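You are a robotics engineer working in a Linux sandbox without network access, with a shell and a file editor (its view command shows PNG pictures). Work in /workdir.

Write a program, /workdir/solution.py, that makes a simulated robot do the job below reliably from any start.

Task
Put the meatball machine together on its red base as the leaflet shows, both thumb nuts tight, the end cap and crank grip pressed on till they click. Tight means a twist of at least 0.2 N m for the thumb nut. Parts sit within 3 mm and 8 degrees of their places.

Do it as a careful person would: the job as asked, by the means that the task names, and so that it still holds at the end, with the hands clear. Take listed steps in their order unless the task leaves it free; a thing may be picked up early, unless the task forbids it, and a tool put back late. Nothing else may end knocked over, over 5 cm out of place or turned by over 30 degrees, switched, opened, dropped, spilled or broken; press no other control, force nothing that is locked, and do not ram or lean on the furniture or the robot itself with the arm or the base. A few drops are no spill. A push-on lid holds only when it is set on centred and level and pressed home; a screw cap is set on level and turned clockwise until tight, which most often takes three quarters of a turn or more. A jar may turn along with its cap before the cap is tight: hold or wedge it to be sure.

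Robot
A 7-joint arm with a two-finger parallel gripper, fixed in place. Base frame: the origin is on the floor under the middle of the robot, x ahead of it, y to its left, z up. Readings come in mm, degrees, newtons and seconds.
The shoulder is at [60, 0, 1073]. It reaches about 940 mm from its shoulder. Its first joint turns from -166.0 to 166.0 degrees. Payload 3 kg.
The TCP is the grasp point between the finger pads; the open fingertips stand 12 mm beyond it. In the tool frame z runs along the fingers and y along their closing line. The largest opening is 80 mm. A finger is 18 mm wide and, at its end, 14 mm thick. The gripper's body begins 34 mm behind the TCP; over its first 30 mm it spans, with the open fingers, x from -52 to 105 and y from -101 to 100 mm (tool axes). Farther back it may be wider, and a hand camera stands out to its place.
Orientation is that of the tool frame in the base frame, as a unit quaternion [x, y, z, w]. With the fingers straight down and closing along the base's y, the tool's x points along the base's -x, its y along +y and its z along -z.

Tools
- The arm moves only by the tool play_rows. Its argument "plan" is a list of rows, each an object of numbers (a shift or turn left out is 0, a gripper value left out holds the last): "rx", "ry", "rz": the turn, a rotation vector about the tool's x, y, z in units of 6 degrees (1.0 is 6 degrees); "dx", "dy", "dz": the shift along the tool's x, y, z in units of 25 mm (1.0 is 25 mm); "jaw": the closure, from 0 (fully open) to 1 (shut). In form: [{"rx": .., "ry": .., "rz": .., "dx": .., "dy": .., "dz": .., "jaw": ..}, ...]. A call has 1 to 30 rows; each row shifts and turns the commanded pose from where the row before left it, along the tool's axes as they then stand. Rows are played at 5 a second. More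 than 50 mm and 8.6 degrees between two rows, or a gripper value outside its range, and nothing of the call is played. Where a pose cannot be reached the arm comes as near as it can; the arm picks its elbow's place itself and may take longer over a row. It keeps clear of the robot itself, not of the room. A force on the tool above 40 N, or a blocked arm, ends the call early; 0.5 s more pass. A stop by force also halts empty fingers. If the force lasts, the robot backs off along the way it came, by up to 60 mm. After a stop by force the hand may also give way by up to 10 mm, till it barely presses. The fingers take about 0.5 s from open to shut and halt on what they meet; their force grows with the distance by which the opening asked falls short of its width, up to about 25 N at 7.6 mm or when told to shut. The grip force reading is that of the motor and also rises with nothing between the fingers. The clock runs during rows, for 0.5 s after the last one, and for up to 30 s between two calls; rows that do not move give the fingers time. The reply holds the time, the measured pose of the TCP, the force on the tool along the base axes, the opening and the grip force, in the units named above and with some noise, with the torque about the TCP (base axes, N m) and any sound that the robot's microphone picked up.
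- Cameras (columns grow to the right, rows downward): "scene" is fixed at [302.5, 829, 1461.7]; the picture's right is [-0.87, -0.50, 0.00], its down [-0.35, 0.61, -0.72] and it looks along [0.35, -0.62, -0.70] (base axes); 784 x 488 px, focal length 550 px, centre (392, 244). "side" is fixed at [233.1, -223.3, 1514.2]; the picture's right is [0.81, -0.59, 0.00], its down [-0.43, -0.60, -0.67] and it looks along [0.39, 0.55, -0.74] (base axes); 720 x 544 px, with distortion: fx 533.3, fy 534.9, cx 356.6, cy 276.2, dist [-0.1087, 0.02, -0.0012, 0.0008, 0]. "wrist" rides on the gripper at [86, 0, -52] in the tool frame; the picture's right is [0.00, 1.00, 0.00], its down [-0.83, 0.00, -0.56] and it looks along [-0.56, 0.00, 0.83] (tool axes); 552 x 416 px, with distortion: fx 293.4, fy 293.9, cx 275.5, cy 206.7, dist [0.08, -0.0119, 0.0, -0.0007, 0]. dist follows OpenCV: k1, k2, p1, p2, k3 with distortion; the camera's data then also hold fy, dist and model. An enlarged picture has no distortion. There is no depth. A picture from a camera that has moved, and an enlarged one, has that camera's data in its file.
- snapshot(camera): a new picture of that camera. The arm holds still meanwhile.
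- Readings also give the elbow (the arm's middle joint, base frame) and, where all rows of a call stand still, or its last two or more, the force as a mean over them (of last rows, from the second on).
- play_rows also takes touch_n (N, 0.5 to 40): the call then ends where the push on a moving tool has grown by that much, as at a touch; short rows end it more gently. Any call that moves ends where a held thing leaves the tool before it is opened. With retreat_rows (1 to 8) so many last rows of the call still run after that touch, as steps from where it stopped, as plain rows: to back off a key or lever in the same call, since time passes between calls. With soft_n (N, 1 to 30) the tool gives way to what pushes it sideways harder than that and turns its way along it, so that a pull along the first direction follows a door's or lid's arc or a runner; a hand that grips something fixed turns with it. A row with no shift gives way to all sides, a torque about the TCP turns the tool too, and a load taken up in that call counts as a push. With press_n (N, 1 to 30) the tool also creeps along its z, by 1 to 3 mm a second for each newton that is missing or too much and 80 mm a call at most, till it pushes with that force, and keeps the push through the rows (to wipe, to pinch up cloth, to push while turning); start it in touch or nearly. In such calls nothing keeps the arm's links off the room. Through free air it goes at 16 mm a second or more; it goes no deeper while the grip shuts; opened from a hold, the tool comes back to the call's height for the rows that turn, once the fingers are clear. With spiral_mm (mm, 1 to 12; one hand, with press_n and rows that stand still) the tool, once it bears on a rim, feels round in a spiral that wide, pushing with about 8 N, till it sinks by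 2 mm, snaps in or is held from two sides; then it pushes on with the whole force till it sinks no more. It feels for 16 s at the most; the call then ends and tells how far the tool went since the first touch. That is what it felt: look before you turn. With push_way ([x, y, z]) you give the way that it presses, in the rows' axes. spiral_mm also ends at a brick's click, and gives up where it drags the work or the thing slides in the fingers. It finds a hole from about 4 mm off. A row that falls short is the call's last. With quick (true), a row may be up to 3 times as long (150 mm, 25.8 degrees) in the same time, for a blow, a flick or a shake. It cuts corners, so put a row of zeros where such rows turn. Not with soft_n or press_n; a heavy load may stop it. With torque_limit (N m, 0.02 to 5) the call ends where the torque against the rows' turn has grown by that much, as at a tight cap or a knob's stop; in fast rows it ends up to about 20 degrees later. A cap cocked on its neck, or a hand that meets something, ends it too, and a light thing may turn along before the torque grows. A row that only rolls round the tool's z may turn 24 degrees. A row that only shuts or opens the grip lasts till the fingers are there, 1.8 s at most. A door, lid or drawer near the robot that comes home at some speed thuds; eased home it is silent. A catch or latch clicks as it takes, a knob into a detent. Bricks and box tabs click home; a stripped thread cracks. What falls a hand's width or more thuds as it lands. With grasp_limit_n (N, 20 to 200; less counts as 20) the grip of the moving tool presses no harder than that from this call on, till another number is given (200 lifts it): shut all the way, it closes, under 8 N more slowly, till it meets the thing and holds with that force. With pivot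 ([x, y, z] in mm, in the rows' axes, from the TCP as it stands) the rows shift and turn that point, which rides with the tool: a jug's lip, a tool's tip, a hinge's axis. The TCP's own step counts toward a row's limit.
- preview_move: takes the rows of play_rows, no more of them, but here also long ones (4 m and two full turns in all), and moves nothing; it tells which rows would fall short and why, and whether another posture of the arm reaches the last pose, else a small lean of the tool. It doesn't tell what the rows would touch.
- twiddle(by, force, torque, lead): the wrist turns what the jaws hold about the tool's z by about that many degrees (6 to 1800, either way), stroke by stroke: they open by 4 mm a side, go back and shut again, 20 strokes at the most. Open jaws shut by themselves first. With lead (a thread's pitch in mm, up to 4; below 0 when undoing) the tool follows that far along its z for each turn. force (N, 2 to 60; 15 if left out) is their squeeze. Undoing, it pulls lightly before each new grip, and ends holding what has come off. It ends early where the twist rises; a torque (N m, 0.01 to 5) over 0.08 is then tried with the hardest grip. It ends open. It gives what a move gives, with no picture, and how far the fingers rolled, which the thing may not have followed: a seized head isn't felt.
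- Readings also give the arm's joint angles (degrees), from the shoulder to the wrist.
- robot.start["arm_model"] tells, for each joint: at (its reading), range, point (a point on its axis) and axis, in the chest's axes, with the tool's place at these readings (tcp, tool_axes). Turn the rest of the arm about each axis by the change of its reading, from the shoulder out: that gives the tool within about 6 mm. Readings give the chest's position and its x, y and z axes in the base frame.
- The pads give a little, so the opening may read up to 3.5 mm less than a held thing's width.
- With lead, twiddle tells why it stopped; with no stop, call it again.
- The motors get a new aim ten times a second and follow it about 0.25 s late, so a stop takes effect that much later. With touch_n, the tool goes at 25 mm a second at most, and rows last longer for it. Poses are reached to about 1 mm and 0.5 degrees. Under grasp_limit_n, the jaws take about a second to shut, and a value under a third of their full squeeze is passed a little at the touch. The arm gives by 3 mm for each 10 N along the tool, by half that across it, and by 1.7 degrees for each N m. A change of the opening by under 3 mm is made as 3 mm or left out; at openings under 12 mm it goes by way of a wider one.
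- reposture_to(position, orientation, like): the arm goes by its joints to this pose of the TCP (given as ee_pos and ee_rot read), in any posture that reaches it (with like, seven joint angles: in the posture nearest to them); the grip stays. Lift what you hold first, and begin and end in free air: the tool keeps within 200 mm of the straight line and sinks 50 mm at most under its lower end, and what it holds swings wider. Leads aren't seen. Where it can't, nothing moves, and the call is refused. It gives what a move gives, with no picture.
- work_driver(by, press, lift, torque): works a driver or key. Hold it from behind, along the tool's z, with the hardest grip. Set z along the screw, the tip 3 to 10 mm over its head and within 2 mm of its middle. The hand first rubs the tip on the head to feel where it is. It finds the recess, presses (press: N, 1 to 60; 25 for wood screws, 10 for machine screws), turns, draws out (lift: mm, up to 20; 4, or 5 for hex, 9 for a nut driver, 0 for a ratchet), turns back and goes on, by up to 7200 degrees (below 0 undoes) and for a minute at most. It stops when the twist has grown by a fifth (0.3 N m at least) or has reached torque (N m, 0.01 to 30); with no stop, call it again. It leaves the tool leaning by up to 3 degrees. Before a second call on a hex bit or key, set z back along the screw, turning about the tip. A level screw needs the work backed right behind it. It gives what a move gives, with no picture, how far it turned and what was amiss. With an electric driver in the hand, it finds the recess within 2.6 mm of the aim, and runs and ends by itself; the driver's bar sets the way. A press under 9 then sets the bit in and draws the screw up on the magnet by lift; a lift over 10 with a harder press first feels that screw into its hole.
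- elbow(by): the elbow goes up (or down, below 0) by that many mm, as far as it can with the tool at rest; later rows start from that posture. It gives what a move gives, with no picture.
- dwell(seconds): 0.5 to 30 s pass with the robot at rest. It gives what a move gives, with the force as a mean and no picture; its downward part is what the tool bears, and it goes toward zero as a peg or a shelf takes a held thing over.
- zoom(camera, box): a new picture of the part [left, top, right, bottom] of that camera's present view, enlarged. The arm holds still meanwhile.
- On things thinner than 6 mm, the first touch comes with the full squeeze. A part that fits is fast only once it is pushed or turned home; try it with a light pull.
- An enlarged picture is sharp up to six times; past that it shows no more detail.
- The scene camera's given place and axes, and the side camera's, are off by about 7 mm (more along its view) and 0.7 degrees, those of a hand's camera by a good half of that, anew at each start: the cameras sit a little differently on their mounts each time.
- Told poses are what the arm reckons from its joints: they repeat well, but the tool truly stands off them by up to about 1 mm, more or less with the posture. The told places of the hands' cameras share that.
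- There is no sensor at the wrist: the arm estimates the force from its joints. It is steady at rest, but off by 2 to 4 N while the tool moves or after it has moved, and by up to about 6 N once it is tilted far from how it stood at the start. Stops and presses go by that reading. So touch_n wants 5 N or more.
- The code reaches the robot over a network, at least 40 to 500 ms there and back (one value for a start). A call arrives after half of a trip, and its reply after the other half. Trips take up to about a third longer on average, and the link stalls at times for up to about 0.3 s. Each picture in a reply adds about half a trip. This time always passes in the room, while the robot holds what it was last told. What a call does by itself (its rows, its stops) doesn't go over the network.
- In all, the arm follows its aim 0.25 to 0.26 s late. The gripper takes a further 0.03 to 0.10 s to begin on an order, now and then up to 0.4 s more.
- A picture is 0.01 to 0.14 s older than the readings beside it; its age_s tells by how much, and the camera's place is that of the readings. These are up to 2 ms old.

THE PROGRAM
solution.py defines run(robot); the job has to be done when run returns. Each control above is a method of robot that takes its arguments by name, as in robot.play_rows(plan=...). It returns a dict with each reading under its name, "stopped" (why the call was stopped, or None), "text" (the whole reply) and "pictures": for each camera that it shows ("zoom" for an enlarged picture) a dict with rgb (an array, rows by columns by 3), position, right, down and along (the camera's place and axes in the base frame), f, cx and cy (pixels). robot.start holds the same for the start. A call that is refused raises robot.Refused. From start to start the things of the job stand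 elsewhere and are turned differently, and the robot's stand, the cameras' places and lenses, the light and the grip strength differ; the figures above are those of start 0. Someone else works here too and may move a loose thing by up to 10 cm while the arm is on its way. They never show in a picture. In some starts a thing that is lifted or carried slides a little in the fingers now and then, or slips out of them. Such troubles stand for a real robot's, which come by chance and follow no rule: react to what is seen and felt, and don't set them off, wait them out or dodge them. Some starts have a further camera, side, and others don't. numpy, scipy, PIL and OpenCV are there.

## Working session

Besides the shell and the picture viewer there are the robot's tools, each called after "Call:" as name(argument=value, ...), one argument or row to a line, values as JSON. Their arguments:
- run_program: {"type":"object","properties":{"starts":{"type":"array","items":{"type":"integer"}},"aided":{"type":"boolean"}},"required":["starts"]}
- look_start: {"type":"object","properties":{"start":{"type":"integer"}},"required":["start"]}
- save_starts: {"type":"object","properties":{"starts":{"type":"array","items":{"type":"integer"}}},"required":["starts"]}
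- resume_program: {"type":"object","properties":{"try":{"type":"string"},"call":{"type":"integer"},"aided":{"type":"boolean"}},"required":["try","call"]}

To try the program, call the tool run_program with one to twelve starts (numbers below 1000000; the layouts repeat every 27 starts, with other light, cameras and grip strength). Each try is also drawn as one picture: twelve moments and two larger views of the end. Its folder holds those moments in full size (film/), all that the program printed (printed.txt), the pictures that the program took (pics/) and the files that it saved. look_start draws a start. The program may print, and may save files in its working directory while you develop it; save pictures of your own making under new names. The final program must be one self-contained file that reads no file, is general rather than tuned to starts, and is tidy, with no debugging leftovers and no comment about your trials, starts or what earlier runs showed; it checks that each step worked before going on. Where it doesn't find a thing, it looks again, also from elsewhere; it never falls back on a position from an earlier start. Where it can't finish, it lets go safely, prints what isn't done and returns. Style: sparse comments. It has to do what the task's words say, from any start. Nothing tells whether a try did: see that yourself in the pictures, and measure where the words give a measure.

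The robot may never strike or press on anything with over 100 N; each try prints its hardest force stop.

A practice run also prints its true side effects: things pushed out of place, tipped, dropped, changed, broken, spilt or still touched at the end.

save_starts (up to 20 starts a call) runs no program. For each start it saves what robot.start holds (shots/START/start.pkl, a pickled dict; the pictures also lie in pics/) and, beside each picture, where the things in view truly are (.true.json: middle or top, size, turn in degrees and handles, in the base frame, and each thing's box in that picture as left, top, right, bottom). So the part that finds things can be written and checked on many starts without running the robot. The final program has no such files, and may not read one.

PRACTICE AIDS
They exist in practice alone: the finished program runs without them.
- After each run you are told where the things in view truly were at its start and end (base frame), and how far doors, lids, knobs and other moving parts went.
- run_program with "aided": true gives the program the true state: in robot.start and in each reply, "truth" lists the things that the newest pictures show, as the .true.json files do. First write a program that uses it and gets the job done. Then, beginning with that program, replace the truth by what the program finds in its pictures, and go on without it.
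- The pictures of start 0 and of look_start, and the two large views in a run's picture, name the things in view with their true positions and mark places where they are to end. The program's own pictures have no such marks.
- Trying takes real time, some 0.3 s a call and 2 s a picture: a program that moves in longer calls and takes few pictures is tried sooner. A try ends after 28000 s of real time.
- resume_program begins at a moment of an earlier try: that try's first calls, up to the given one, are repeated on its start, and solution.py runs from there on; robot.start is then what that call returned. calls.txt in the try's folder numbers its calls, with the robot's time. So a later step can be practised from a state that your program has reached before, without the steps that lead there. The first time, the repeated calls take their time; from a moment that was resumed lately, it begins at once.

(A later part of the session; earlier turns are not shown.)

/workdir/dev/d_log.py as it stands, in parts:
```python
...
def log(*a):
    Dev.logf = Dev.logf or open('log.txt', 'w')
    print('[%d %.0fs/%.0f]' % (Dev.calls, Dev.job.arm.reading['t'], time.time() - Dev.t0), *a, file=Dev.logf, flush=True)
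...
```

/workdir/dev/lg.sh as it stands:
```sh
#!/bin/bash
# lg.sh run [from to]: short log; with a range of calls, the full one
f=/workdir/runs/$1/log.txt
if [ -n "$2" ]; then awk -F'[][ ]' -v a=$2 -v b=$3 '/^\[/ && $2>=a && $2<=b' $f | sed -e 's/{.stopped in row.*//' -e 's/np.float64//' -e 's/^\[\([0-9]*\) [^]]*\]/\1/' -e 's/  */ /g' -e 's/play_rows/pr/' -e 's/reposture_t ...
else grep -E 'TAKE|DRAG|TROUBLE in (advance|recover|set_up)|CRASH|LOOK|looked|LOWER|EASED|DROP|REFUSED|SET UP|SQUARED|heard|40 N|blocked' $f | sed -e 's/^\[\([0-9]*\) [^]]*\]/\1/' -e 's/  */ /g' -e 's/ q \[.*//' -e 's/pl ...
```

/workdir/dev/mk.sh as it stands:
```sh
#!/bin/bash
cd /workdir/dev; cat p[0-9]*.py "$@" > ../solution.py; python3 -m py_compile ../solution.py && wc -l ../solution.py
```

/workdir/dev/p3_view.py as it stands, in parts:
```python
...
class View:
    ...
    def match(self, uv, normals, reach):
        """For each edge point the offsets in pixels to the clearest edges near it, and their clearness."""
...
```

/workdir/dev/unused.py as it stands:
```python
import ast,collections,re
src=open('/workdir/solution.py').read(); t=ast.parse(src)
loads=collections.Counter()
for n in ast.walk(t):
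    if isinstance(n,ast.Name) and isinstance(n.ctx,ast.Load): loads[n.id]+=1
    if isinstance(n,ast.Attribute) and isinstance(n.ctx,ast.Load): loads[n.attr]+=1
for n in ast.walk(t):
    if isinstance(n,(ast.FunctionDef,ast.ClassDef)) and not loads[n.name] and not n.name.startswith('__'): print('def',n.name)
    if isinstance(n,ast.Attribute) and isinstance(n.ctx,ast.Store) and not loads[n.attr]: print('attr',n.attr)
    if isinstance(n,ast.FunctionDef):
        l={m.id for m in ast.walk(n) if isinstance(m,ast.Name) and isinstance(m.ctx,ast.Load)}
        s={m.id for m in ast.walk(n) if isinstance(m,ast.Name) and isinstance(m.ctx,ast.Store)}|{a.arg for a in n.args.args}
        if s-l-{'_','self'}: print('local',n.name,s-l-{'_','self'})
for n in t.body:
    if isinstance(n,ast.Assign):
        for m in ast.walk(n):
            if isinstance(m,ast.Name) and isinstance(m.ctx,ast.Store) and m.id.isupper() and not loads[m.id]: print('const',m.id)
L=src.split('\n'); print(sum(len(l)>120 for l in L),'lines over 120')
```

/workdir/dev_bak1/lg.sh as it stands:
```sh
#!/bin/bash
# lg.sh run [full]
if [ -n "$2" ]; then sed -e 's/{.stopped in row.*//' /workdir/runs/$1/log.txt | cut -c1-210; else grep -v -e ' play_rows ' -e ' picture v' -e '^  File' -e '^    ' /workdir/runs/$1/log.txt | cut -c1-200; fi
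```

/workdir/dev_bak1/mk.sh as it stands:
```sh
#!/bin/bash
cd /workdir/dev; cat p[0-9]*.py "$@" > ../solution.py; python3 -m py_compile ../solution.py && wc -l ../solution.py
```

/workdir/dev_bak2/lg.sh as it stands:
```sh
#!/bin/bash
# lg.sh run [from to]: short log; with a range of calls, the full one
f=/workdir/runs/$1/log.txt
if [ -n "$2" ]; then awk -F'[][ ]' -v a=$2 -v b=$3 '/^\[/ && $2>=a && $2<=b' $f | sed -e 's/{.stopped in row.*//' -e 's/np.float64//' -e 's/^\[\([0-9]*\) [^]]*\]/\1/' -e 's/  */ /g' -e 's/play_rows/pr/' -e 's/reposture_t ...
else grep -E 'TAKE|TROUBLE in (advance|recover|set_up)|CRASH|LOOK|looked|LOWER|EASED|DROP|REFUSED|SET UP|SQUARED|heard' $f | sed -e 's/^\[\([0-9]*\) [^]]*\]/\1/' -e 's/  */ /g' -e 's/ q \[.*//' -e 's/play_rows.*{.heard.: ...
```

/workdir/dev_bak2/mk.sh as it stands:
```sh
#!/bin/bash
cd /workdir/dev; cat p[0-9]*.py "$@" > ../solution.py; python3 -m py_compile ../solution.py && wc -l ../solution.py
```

```bash
cd /workdir; dev/lg.sh 029_start15 | grep -v -E '^[0-9]+ L[-0-9]' | cut -c1-130; echo; dev/lg.sh 029_start14 | grep -v -E '^[0-9]+ L[-0-9]' | cut -c1-130; python3 - <<'EOF'
import re,glob
for run in sorted(glob.glob('/workdir/runs/02[0-9]_start*/log.txt')):
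    out=[]
    for l in open(run):
        m=re.match(r'\[(\d+) .*?(play_rows|reposture_to) (\d+) (\{.*?\}).* F \[([^\]]*)\]',l)
        if m:
            f=sum(float(x)**2 for x in m[5].split())**.5
            if f>22 and 'press_n' not in m[4] or f>33: out.append(f"{m[1]}:{m[4]}:{f:.0f}")
    print(run.split('/')[3],out[:8])
EOF
```

```text
53 SET UP [399.1 557.5 750.6] -44.99158012015021 missing []
53 TAKE catch cup final cost 0.7 w 55.5 open 70 tau 0 (-184.0 -173.8 -1.1 | -0.1 0.1 yaw 44)
67 reposture_to DROP the held thing left the tool; the commanded pose is now the measured one (-93.6 -61.4 288.0 | 0.3 -0.1 yaw -1
67 TROUBLE in advance the catch cup slipped out of the fingers
69 LOOK NEAR [-94. -60.9 261.9] missing ['catch cup']
89 looked [('catch cup', '(-129.4 -62.4 0.7 | -0.1 0.1 yaw 165) err [-1.7 1.2 1.3] tilt 0')] missing []
89 TAKE catch cup final cost 0.7 w 55.5 open 70 tau 0 (-129.4 -62.4 0.7 | -0.1 0.1 yaw 165)
116 TAKE carrier plate final cost 2.3 w 8.5 open 16 tau 0 (-0.1 -106.7 12.3 | 0.1 0.4 yaw -180)
138 TAKE nozzle final cost 1.4 w 56.0 open 70 tau 0 (-269.0 16.8 0.7 | 0.1 0.0 yaw 7)
163 TAKE die plate final cost 4.3 w 16.0 open 30 tau 0 (-258.8 -76.8 -0.8 | 0.5 -0.0 yaw 150)
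188 TAKE barrel final cost 1.8 w 47.8 open 62 tau 0 (-82.1 109.4 -0.6 | 0.1 0.5 yaw 45)
211 TAKE feed spindle aside cost 15.2 w 51.0 open 56 tau 117 (-390.1 -31.1 14.8 | -5.5 78.1 yaw 13)
230 TAKE feed spindle final cost 7.8 w 12.0 open 26 tau 70 (-151.7 -54.4 24.5 | 25.6 -62.0 yaw -133)
257 TAKE hopper final cost 4.3 w 4.0 open 18 tau 40 (-170.3 50.4 0.5 | 0.2 -0.2 yaw 45)
267 play_rows DROP stopped in row 11: the held thing left the tool; the commanded pose is now the measured one (-163.8 6.2 87.4 | 
267 TROUBLE in advance the hopper slipped out of the fingers
270 LOOK NEAR [-170.9 50.9 50. ] missing ['hopper']
290 looked [('hopper', '(-173.0 50.6 0.7 | -0.1 0.1 yaw 45) err [-1.9 1.2 1.7] tilt 0')] missing []
290 TAKE hopper final cost 4.3 w 4.0 open 18 tau 40 (-173.0 50.6 0.7 | -0.1 0.1 yaw 45)
301 REFUSED reposture_to was refused: it found no way there; nothing moved
315 TAKE bridge bar final cost 2.5 w 28.0 open 42 tau 10 (-0.3 -172.9 11.3 | 0.1 -1.1 yaw -0)
342 TAKE bearing bush final cost 1.2 w 24.0 open 38 tau 0 (251.8 -116.6 -1.0 | -0.1 0.1 yaw 45)
365 EASED (-1.4 0.7 171.0 | 0.0 -0.4 yaw 135)
368 TAKE thumb nut 1 final cost 1.2 w 24.6 open 39 tau 0 (204.4 -59.0 -1.5 | -0.1 0.1 yaw 45)
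390 EASED (69.4 0.5 179.4 | -0.4 0.0 yaw -104)
455 TAKE thumb nut 2 aside cost 2.1 w 24.6 open 39 tau 20 (128.2 101.2 -2.2 | -0.1 0.1 yaw 45)
468 REFUSED reposture_to was refused: it found no way there; nothing moved
473 play_rows DROP stopped in row 8: the held thing left the tool; the commanded pose is now the measured one (-130.9 -150.2 40.6 
473 TROUBLE in advance the thumb nut slipped out of the fingers
476 LOOK NEAR [-131.5 -149.9 21.8] missing ['thumb nut 2']
496 looked [('thumb nut 2', '(-143.5 -149.7 -0.4 | -0.1 0.1 yaw 45) err [-2. 1.2 -0. ] tilt 0')] missing []
496 TAKE thumb nut 2 final cost 1.2 w 24.6 open 39 tau 0 (-143.5 -149.7 -0.4 | -0.1 0.1 yaw 45)
613 SQUARED (-0.8 0.9 93.6 | -0.3 -0.2 yaw 0)
613 TAKE crank final cost 4.1 w 21.6 open 36 tau 0 (208.0 0.8 -1.7 | -0.1 0.1 yaw 96)
637 TAKE end cap final cost 1.7 w 18.0 open 32 tau 0 (297.6 -102.0 -1.3 | -0.1 0.1 yaw 45)
667 heard 'snap'}
670 TAKE crank grip final cost 5.0 w 22.4 open 36 tau 60 (142.7 13.5 8.5 | 11.8 -78.1 yaw -82)
689 EASED (66.5 0.7 226.6 | 0.3 -0.5 yaw -150)
699 EASED (67.3 0.3 226.9 | 0.2 0.1 yaw -150)
709 EASED (65.7 1.2 202.9 | 0.1 0.1 yaw -150)
721 heard 'snap'}

52 LOOK NEAR [-230. -35. 0.] missing ['feed spindle']
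72 looked [('feed spindle', '(-151.3 -109.6 11.4 | -53.7 -23.7 yaw 145) err [ 0.8 -0.9 -0. ] tilt 64')] missing []
72 SET UP [623.9 159.6 750.2] -89.95629107761945 missing []
72 TAKE catch cup final cost 0.7 w 55.5 open 70 tau 0 (-139.9 -186.5 -0.3 | -0.1 0.3 yaw 90)
96 TAKE carrier plate final cost 2.1 w 8.5 open 22 tau 0 (-0.7 -105.8 12.8 | -0.7 0.3 yaw 0)
119 TAKE feed spindle aside cost 4.3 w 12.0 open 26 tau 80 (-151.2 -110.5 11.2 | -53.7 -23.8 yaw 145)
139 TAKE nozzle final cost 1.6 w 56.0 open 70 tau 0 (-231.0 -145.9 2.6 | 0.1 0.0 yaw -70)
164 TAKE die plate final cost 4.2 w 16.0 open 30 tau 0 (-319.2 -220.7 -12.0 | -0.4 -0.4 yaw -15)
186 TAKE barrel final cost 0.7 w 47.8 open 62 tau 0 (-308.9 -3.3 -0.1 | -0.0 0.3 yaw 90)
208 TAKE feed spindle final cost 5.0 w 12.0 open 26 tau 60 (341.5 27.2 17.5 | -22.9 -67.1 yaw 157)
236 TAKE hopper final cost 4.2 w 4.0 open 18 tau 40 (-181.2 80.0 -0.2 | 0.1 -0.3 yaw 91)
249 REFUSED reposture_to was refused: it found no way there; nothing moved
262 TAKE bridge bar final cost 2.6 w 28.0 open 42 tau 30 (-1.2 -173.2 10.8 | -0.0 -0.1 yaw -0)
289 TAKE bearing bush final cost 1.2 w 24.0 open 38 tau 0 (221.4 -118.1 -1.6 | -0.1 -0.1 yaw 90)
311 EASED (-1.3 1.5 167.9 | 0.1 -0.0 yaw 165)
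314 TAKE thumb nut 1 aside cost 2.0 w 24.6 open 39 tau 20 (121.9 86.3 -1.5 | -0.1 -0.1 yaw 90)
333 TAKE thumb nut 1 final cost 1.3 w 24.6 open 39 tau 0 (308.7 -31.0 -1.8 | -0.1 -0.1 yaw 104)
417 TAKE thumb nut 2 final cost 1.2 w 24.6 open 39 tau 0 (237.3 112.1 -1.1 | -0.1 -0.1 yaw 90)
517 SQUARED (-0.7 1.8 93.4 | -0.2 -0.4 yaw -2)
517 TAKE crank final cost 2.9 w 15.0 open 29 tau 0 (189.6 44.3 -1.1 | -0.1 -0.1 yaw -87)
544 TAKE end cap final cost 1.5 w 18.0 open 32 tau 0 (297.5 -147.2 -1.3 | -0.1 -0.1 yaw 89)
575 heard 'snap'}
578 TAKE crank grip final cost 5.9 w 20.0 open 34 tau 60 (128.8 -146.4 7.7 | 21.5 -68.3 yaw -76)
591 REFUSED reposture_to was refused: it found no way there; nothing moved
593 REFUSED reposture_to was refused: it found no way there; nothing moved
593 REFUSED reposture_to was refused: it found no way there; nothing moved
616 heard 'snap'}
020_start29 []
020_start30 []
021_start31 []
021_start33 []
021_start34 []
021_start35 []
022_start37 []
022_start38 []
022_start39 []
022_start40 []
023_start54 []
023_start59 []
023_start63 []
023_start65 []
025_start28 []
025_start56 []
029_start14 []
029_start15 []
```

```bash
cd /workdir/dev; ./mk.sh; python3 unused.py; wc -l /workdir/solution.py; ls /workdir; ls /workdir/dev
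```

```text
2390 ../solution.py
0 lines over 120
2390 /workdir/solution.py
__pycache__
dev
dev_bak1
dev_bak2
pics
runs
shots
solution.py
start0
t1.py
t2.py
d_drag.py
d_exp.py
d_leaf.py
d_log.py
d_survey.py
e1.py
e2.py
e3.py
e4.py
e5.py
final_v1.txt
geo.py
lg.sh
lib.py
mk.sh
mont.py
ortho.py
p0_head.py
p1_solids.py
p2_parts.py
p3_view.py
p4a_base.py
p4b_fit.py
p4c_search.py
p5_kin.py
p6_world.py
p6b_plan.py
p7_arm.py
p8_job.py
shapes0.py
sub.py
t.py
t_cal.py
t_det.py
t_or.py
t_plan.py
t_tr.py
t_true.py
unused.py
xlib.py
```

Call:
run_program(
  starts=[18,19],
)

```text
start 18: the program ran to its end; ended at 1301 s after 673 calls; force stops 0; side effects: none; picture: runs/030_start18/film.png
truly, at the start (base frame, mm): catch cup middle [408.0, 503.0, 762.0], turned 84.0 degrees; carrier plate middle [518.0, 160.0, 766.0], turned -90.0 degrees; nozzle middle [596.0, 452.0, 766.0], turned -105.0 degrees; die plate middle [685.0, 319.0, 759.0], turned 166.0 degrees; barrel middle [436.0, 296.0, 776.0], turned -171.0 degrees; feed spindle middle [693.0, 292.0, 766.0], turned -115.0 degrees; hopper middle [715.0, 417.0, 765.0], turned -14.0 degrees; bridge bar middle [452.0, 160.0, 766.0], turned -90.0 degrees; bearing bush middle [611.0, -107.0, 762.0], turned -81.0 degrees; crank middle [702.0, -30.0, 771.0], turned -143.0 degrees; thumb nut middle [448.0, -41.0, 757.0], turned 5.0 degrees; thumb nut middle [515.0, -44.0, 757.0], turned -4.0 degrees; end cap middle [480.0, -140.0, 758.0], turned -90.0 degrees; crank grip middle [518.0, 45.0, 761.0], turned 55.0 degrees; machine base middle [625.0, 160.0, 844.0], turned -90.0 degrees; blue work board middle [590.0, 160.0, 760.0], turned -90.0 degrees
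truly, at the end (base frame, mm): catch cup middle [624.0, 161.0, 783.0], turned -173.0 degrees; carrier plate middle [625.0, 161.0, 826.0], turned -89.0 degrees; nozzle middle [625.0, 161.0, 830.0], turned -149.0 degrees; die plate middle [626.0, 162.0, 844.0], turned -176.0 degrees; barrel middle [625.0, 162.0, 865.0], turned 131.0 degrees; feed spindle middle [625.0, 161.0, 904.0], turned -88.0 degrees; hopper middle [625.0, 162.0, 898.0], turned 163.0 degrees; bridge bar middle [625.0, 161.0, 922.0], turned 91.0 degrees; bearing bush middle [625.0, 161.0, 931.0], turned -16.0 degrees; crank middle [626.0, 127.0, 959.0], turned -88.0 degrees; thumb nut middle [624.0, 227.0, 933.0], turned -28.0 degrees; thumb nut middle [626.0, 95.0, 933.0], turned -1.0 degrees; end cap middle [625.0, 159.0, 963.0], turned -72.0 degrees; crank grip middle [627.0, 94.0, 971.0], turned 80.0 degrees; machine base middle [625.0, 161.0, 844.0], turned -89.0 degrees; blue work board middle [590.0, 160.0, 760.0], turned -90.0 degrees
crank grip: the crank grip isn't seen in its place
The machine is put together.

start 19: the program ran to its end; ended at 744 s after 489 calls; force stops 0; side effects: none; picture: runs/030_start19/film.png
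truly, at the start (base frame, mm): catch cup middle [480.0, 360.0, 767.0], turned -90.0 degrees; carrier plate middle [518.0, 210.0, 766.0], turned -90.0 degrees; nozzle middle [531.0, 453.0, 766.0], turned -136.0 degrees; die plate middle [404.0, 512.0, 749.0], turned 6.0 degrees; barrel middle [718.0, 229.0, 776.0], turned 4.0 degrees; feed spindle middle [563.0, 616.0, 773.0], turned 43.0 degrees; hopper middle [695.0, 449.0, 765.0], turned -95.0 degrees; bridge bar middle [452.0, 210.0, 766.0], turned -90.0 degrees; bearing bush middle [462.0, 60.0, 762.0], turned 23.0 degrees; crank middle [687.0, 28.0, 767.0], turned -145.0 degrees; thumb nut middle [704.0, -45.0, 757.0], turned -105.0 degrees; thumb nut middle [724.0, 141.0, 757.0], turned -101.0 degrees; end cap middle [571.0, -90.0, 758.0], turned 161.0 degrees; crank grip middle [540.0, -20.0, 761.0], turned -25.0 degrees; machine base middle [625.0, 210.0, 844.0], turned -90.0 degrees; blue work board middle [590.0, 210.0, 760.0], turned -90.0 degrees
truly, at the end (base frame, mm): catch cup middle [625.0, 211.0, 783.0], turned 180.0 degrees; carrier plate middle [625.0, 210.0, 826.0], turned -90.0 degrees; nozzle middle [625.0, 210.0, 830.0], turned 171.0 degrees; die plate middle [626.0, 209.0, 844.0], turned 94.0 degrees; barrel middle [625.0, 210.0, 865.0], turned 124.0 degrees; feed spindle middle [563.0, 616.0, 773.0], turned 43.0 degrees; hopper middle [695.0, 449.0, 765.0], turned -94.0 degrees; bridge bar middle [452.0, 210.0, 766.0], turned -90.0 degrees; bearing bush middle [462.0, 60.0, 762.0], turned 24.0 degrees; crank middle [687.0, 28.0, 767.0], turned -145.0 degrees; thumb nut middle [704.0, -45.0, 757.0], turned -105.0 degrees; thumb nut middle [724.0, 141.0, 757.0], turned -101.0 degrees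; end cap middle [571.0, -90.0, 758.0], turned 161.0 degrees; crank grip middle [540.0, -20.0, 761.0], turned -25.0 degrees; red t-shirt middle [592.0, 703.0, 782.0], its own corners (two of the hem, then the upper outer ends) [[600.0, 608.0, 743.0], [573.0, 713.0, 742.0], [722.0, 622.0, 752.0], [532.0, 633.0, 741.0]], the middle of its top edge [625.0, 813.0, 745.0], 12% lying open
Stopped: the feed spindle couldn't be fitted.
Not fitted: feed spindle, hopper, bridge bar, bearing bush, thumb nut 1, thumb nut 2, crank, end cap, crank grip.
```

View /workdir/runs/030_start19/film.png

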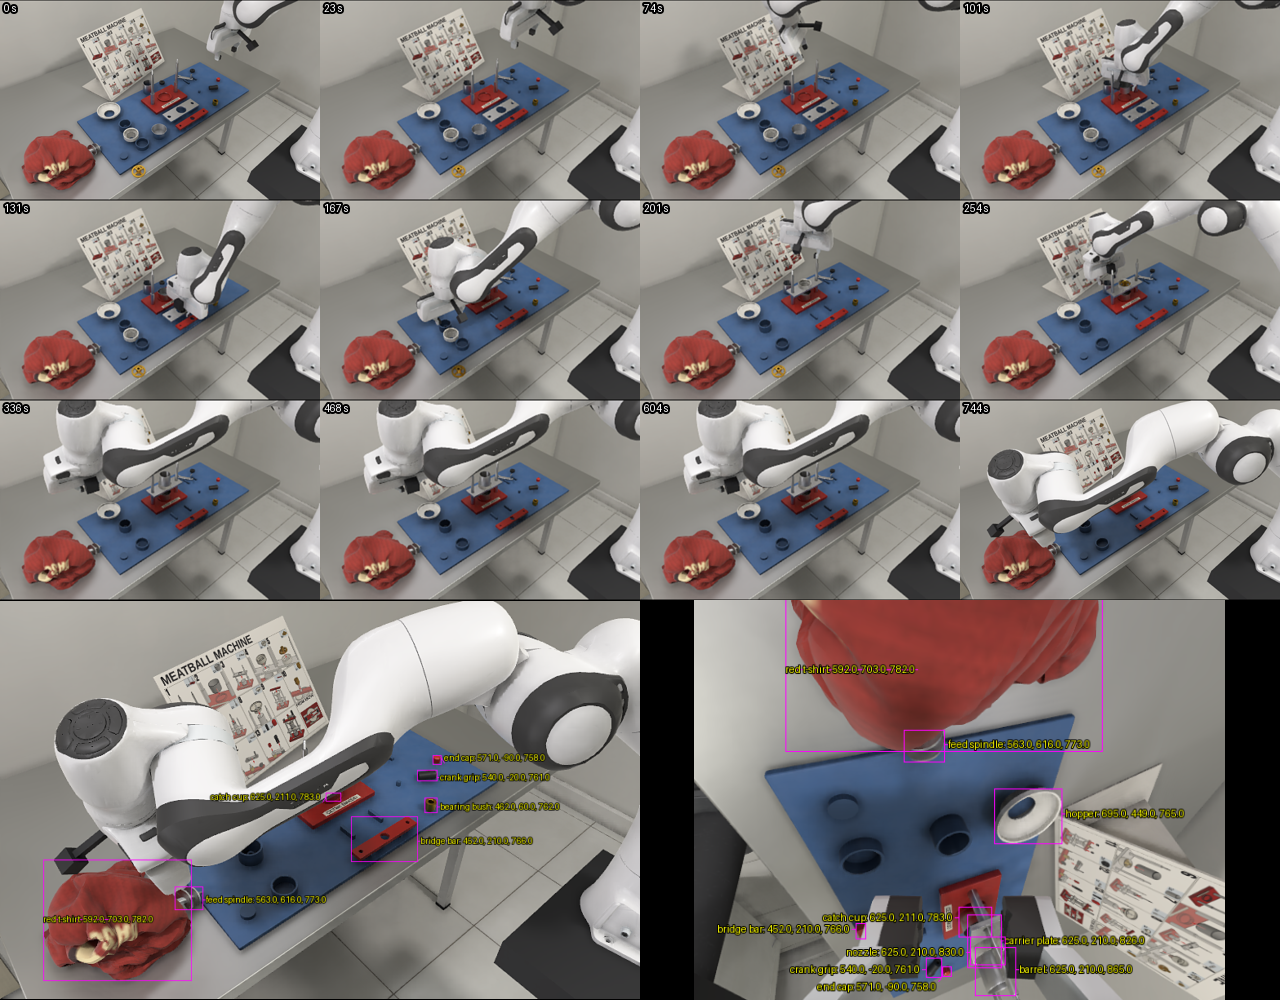

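```bash
cd /workdir; cat runs/030_start19/printed.txt; cat runs/030_start18/printed.txt
```

```text
Stopped: the feed spindle couldn't be fitted.
Not fitted: feed spindle, hopper, bridge bar, bearing bush, thumb nut 1, thumb nut 2, crank, end cap, crank grip.
crank grip: the crank grip isn't seen in its place
The machine is put together.
```

```bash
cd /workdir; ls runs/030_start19/ runs/030_start19/pics | head -80; tail -40 runs/030_start19/calls.txt | cut -c1-160
```

```text
runs/030_start19/:
calls.txt
film
film.png
pics
printed.txt
solution.py

runs/030_start19/pics:
000_scene.json
000_scene.png
000_side.json
000_side.png
000_wrist.json
000_wrist.png
002_zoom.json
002_zoom.png
004_zoom.json
004_zoom.png
005_zoom.json
005_zoom.png
006_zoom.json
006_zoom.png
009_zoom.json
009_zoom.png
010_zoom.json
010_zoom.png
011_zoom.json
011_zoom.png
012_zoom.json
012_zoom.png
014_zoom.json
014_zoom.png
015_zoom.json
015_zoom.png
016_zoom.json
016_zoom.png
017_zoom.json
017_zoom.png
020_zoom.json
020_zoom.png
021_zoom.json
021_zoom.png
022_zoom.json
022_zoom.png
023_zoom.json
023_zoom.png
025_zoom.json
025_zoom.png
026_zoom.json
026_zoom.png
027_zoom.json
027_zoom.png
028_zoom.json
028_zoom.png
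031_zoom.json
031_zoom.png
032_zoom.json
032_zoom.png
033_zoom.json
033_zoom.png
034_zoom.json
034_zoom.png
037_zoom.json
037_zoom.png
038_zoom.json
038_zoom.png
039_zoom.json
039_zoom.png
040_zoom.json
040_zoom.png
042_zoom.json
042_zoom.png
043_zoom.json
043_zoom.png
044_zoom.json
044_zoom.png
045_zoom.json
045_zoom.png
049_zoom.json
450 686.9 s reposture_to
451 687.0 s zoom
452 687.2 s zoom
453 687.3 s zoom
454 687.5 s zoom
455 689.8 s reposture_to
456 689.9 s zoom
457 690.1 s zoom
458 690.2 s zoom
459 690.4 s zoom
460 705.3 s play_rows
461 708.3 s reposture_to
462 708.4 s zoom
463 709.3 s play_rows
464 711.2 s reposture_to
465 711.3 s zoom
466 711.4 s zoom
467 711.6 s zoom
468 711.8 s zoom
469 714.7 s reposture_to
470 714.8 s zoom
471 715.0 s zoom
472 715.1 s zoom
473 715.3 s zoom
474 717.8 s reposture_to
475 717.9 s zoom
476 718.0 s zoom
477 718.2 s zoom
478 718.4 s zoom
479 720.7 s reposture_to
480 720.8 s zoom
481 721.0 s zoom
482 721.1 s zoom
483 721.3 s zoom
484 737.2 s play_rows
485 740.2 s reposture_to
486 740.5 s zoom
487 741.4 s play_rows
488 742.5 s dwell
489 743.5 s reposture_to
```

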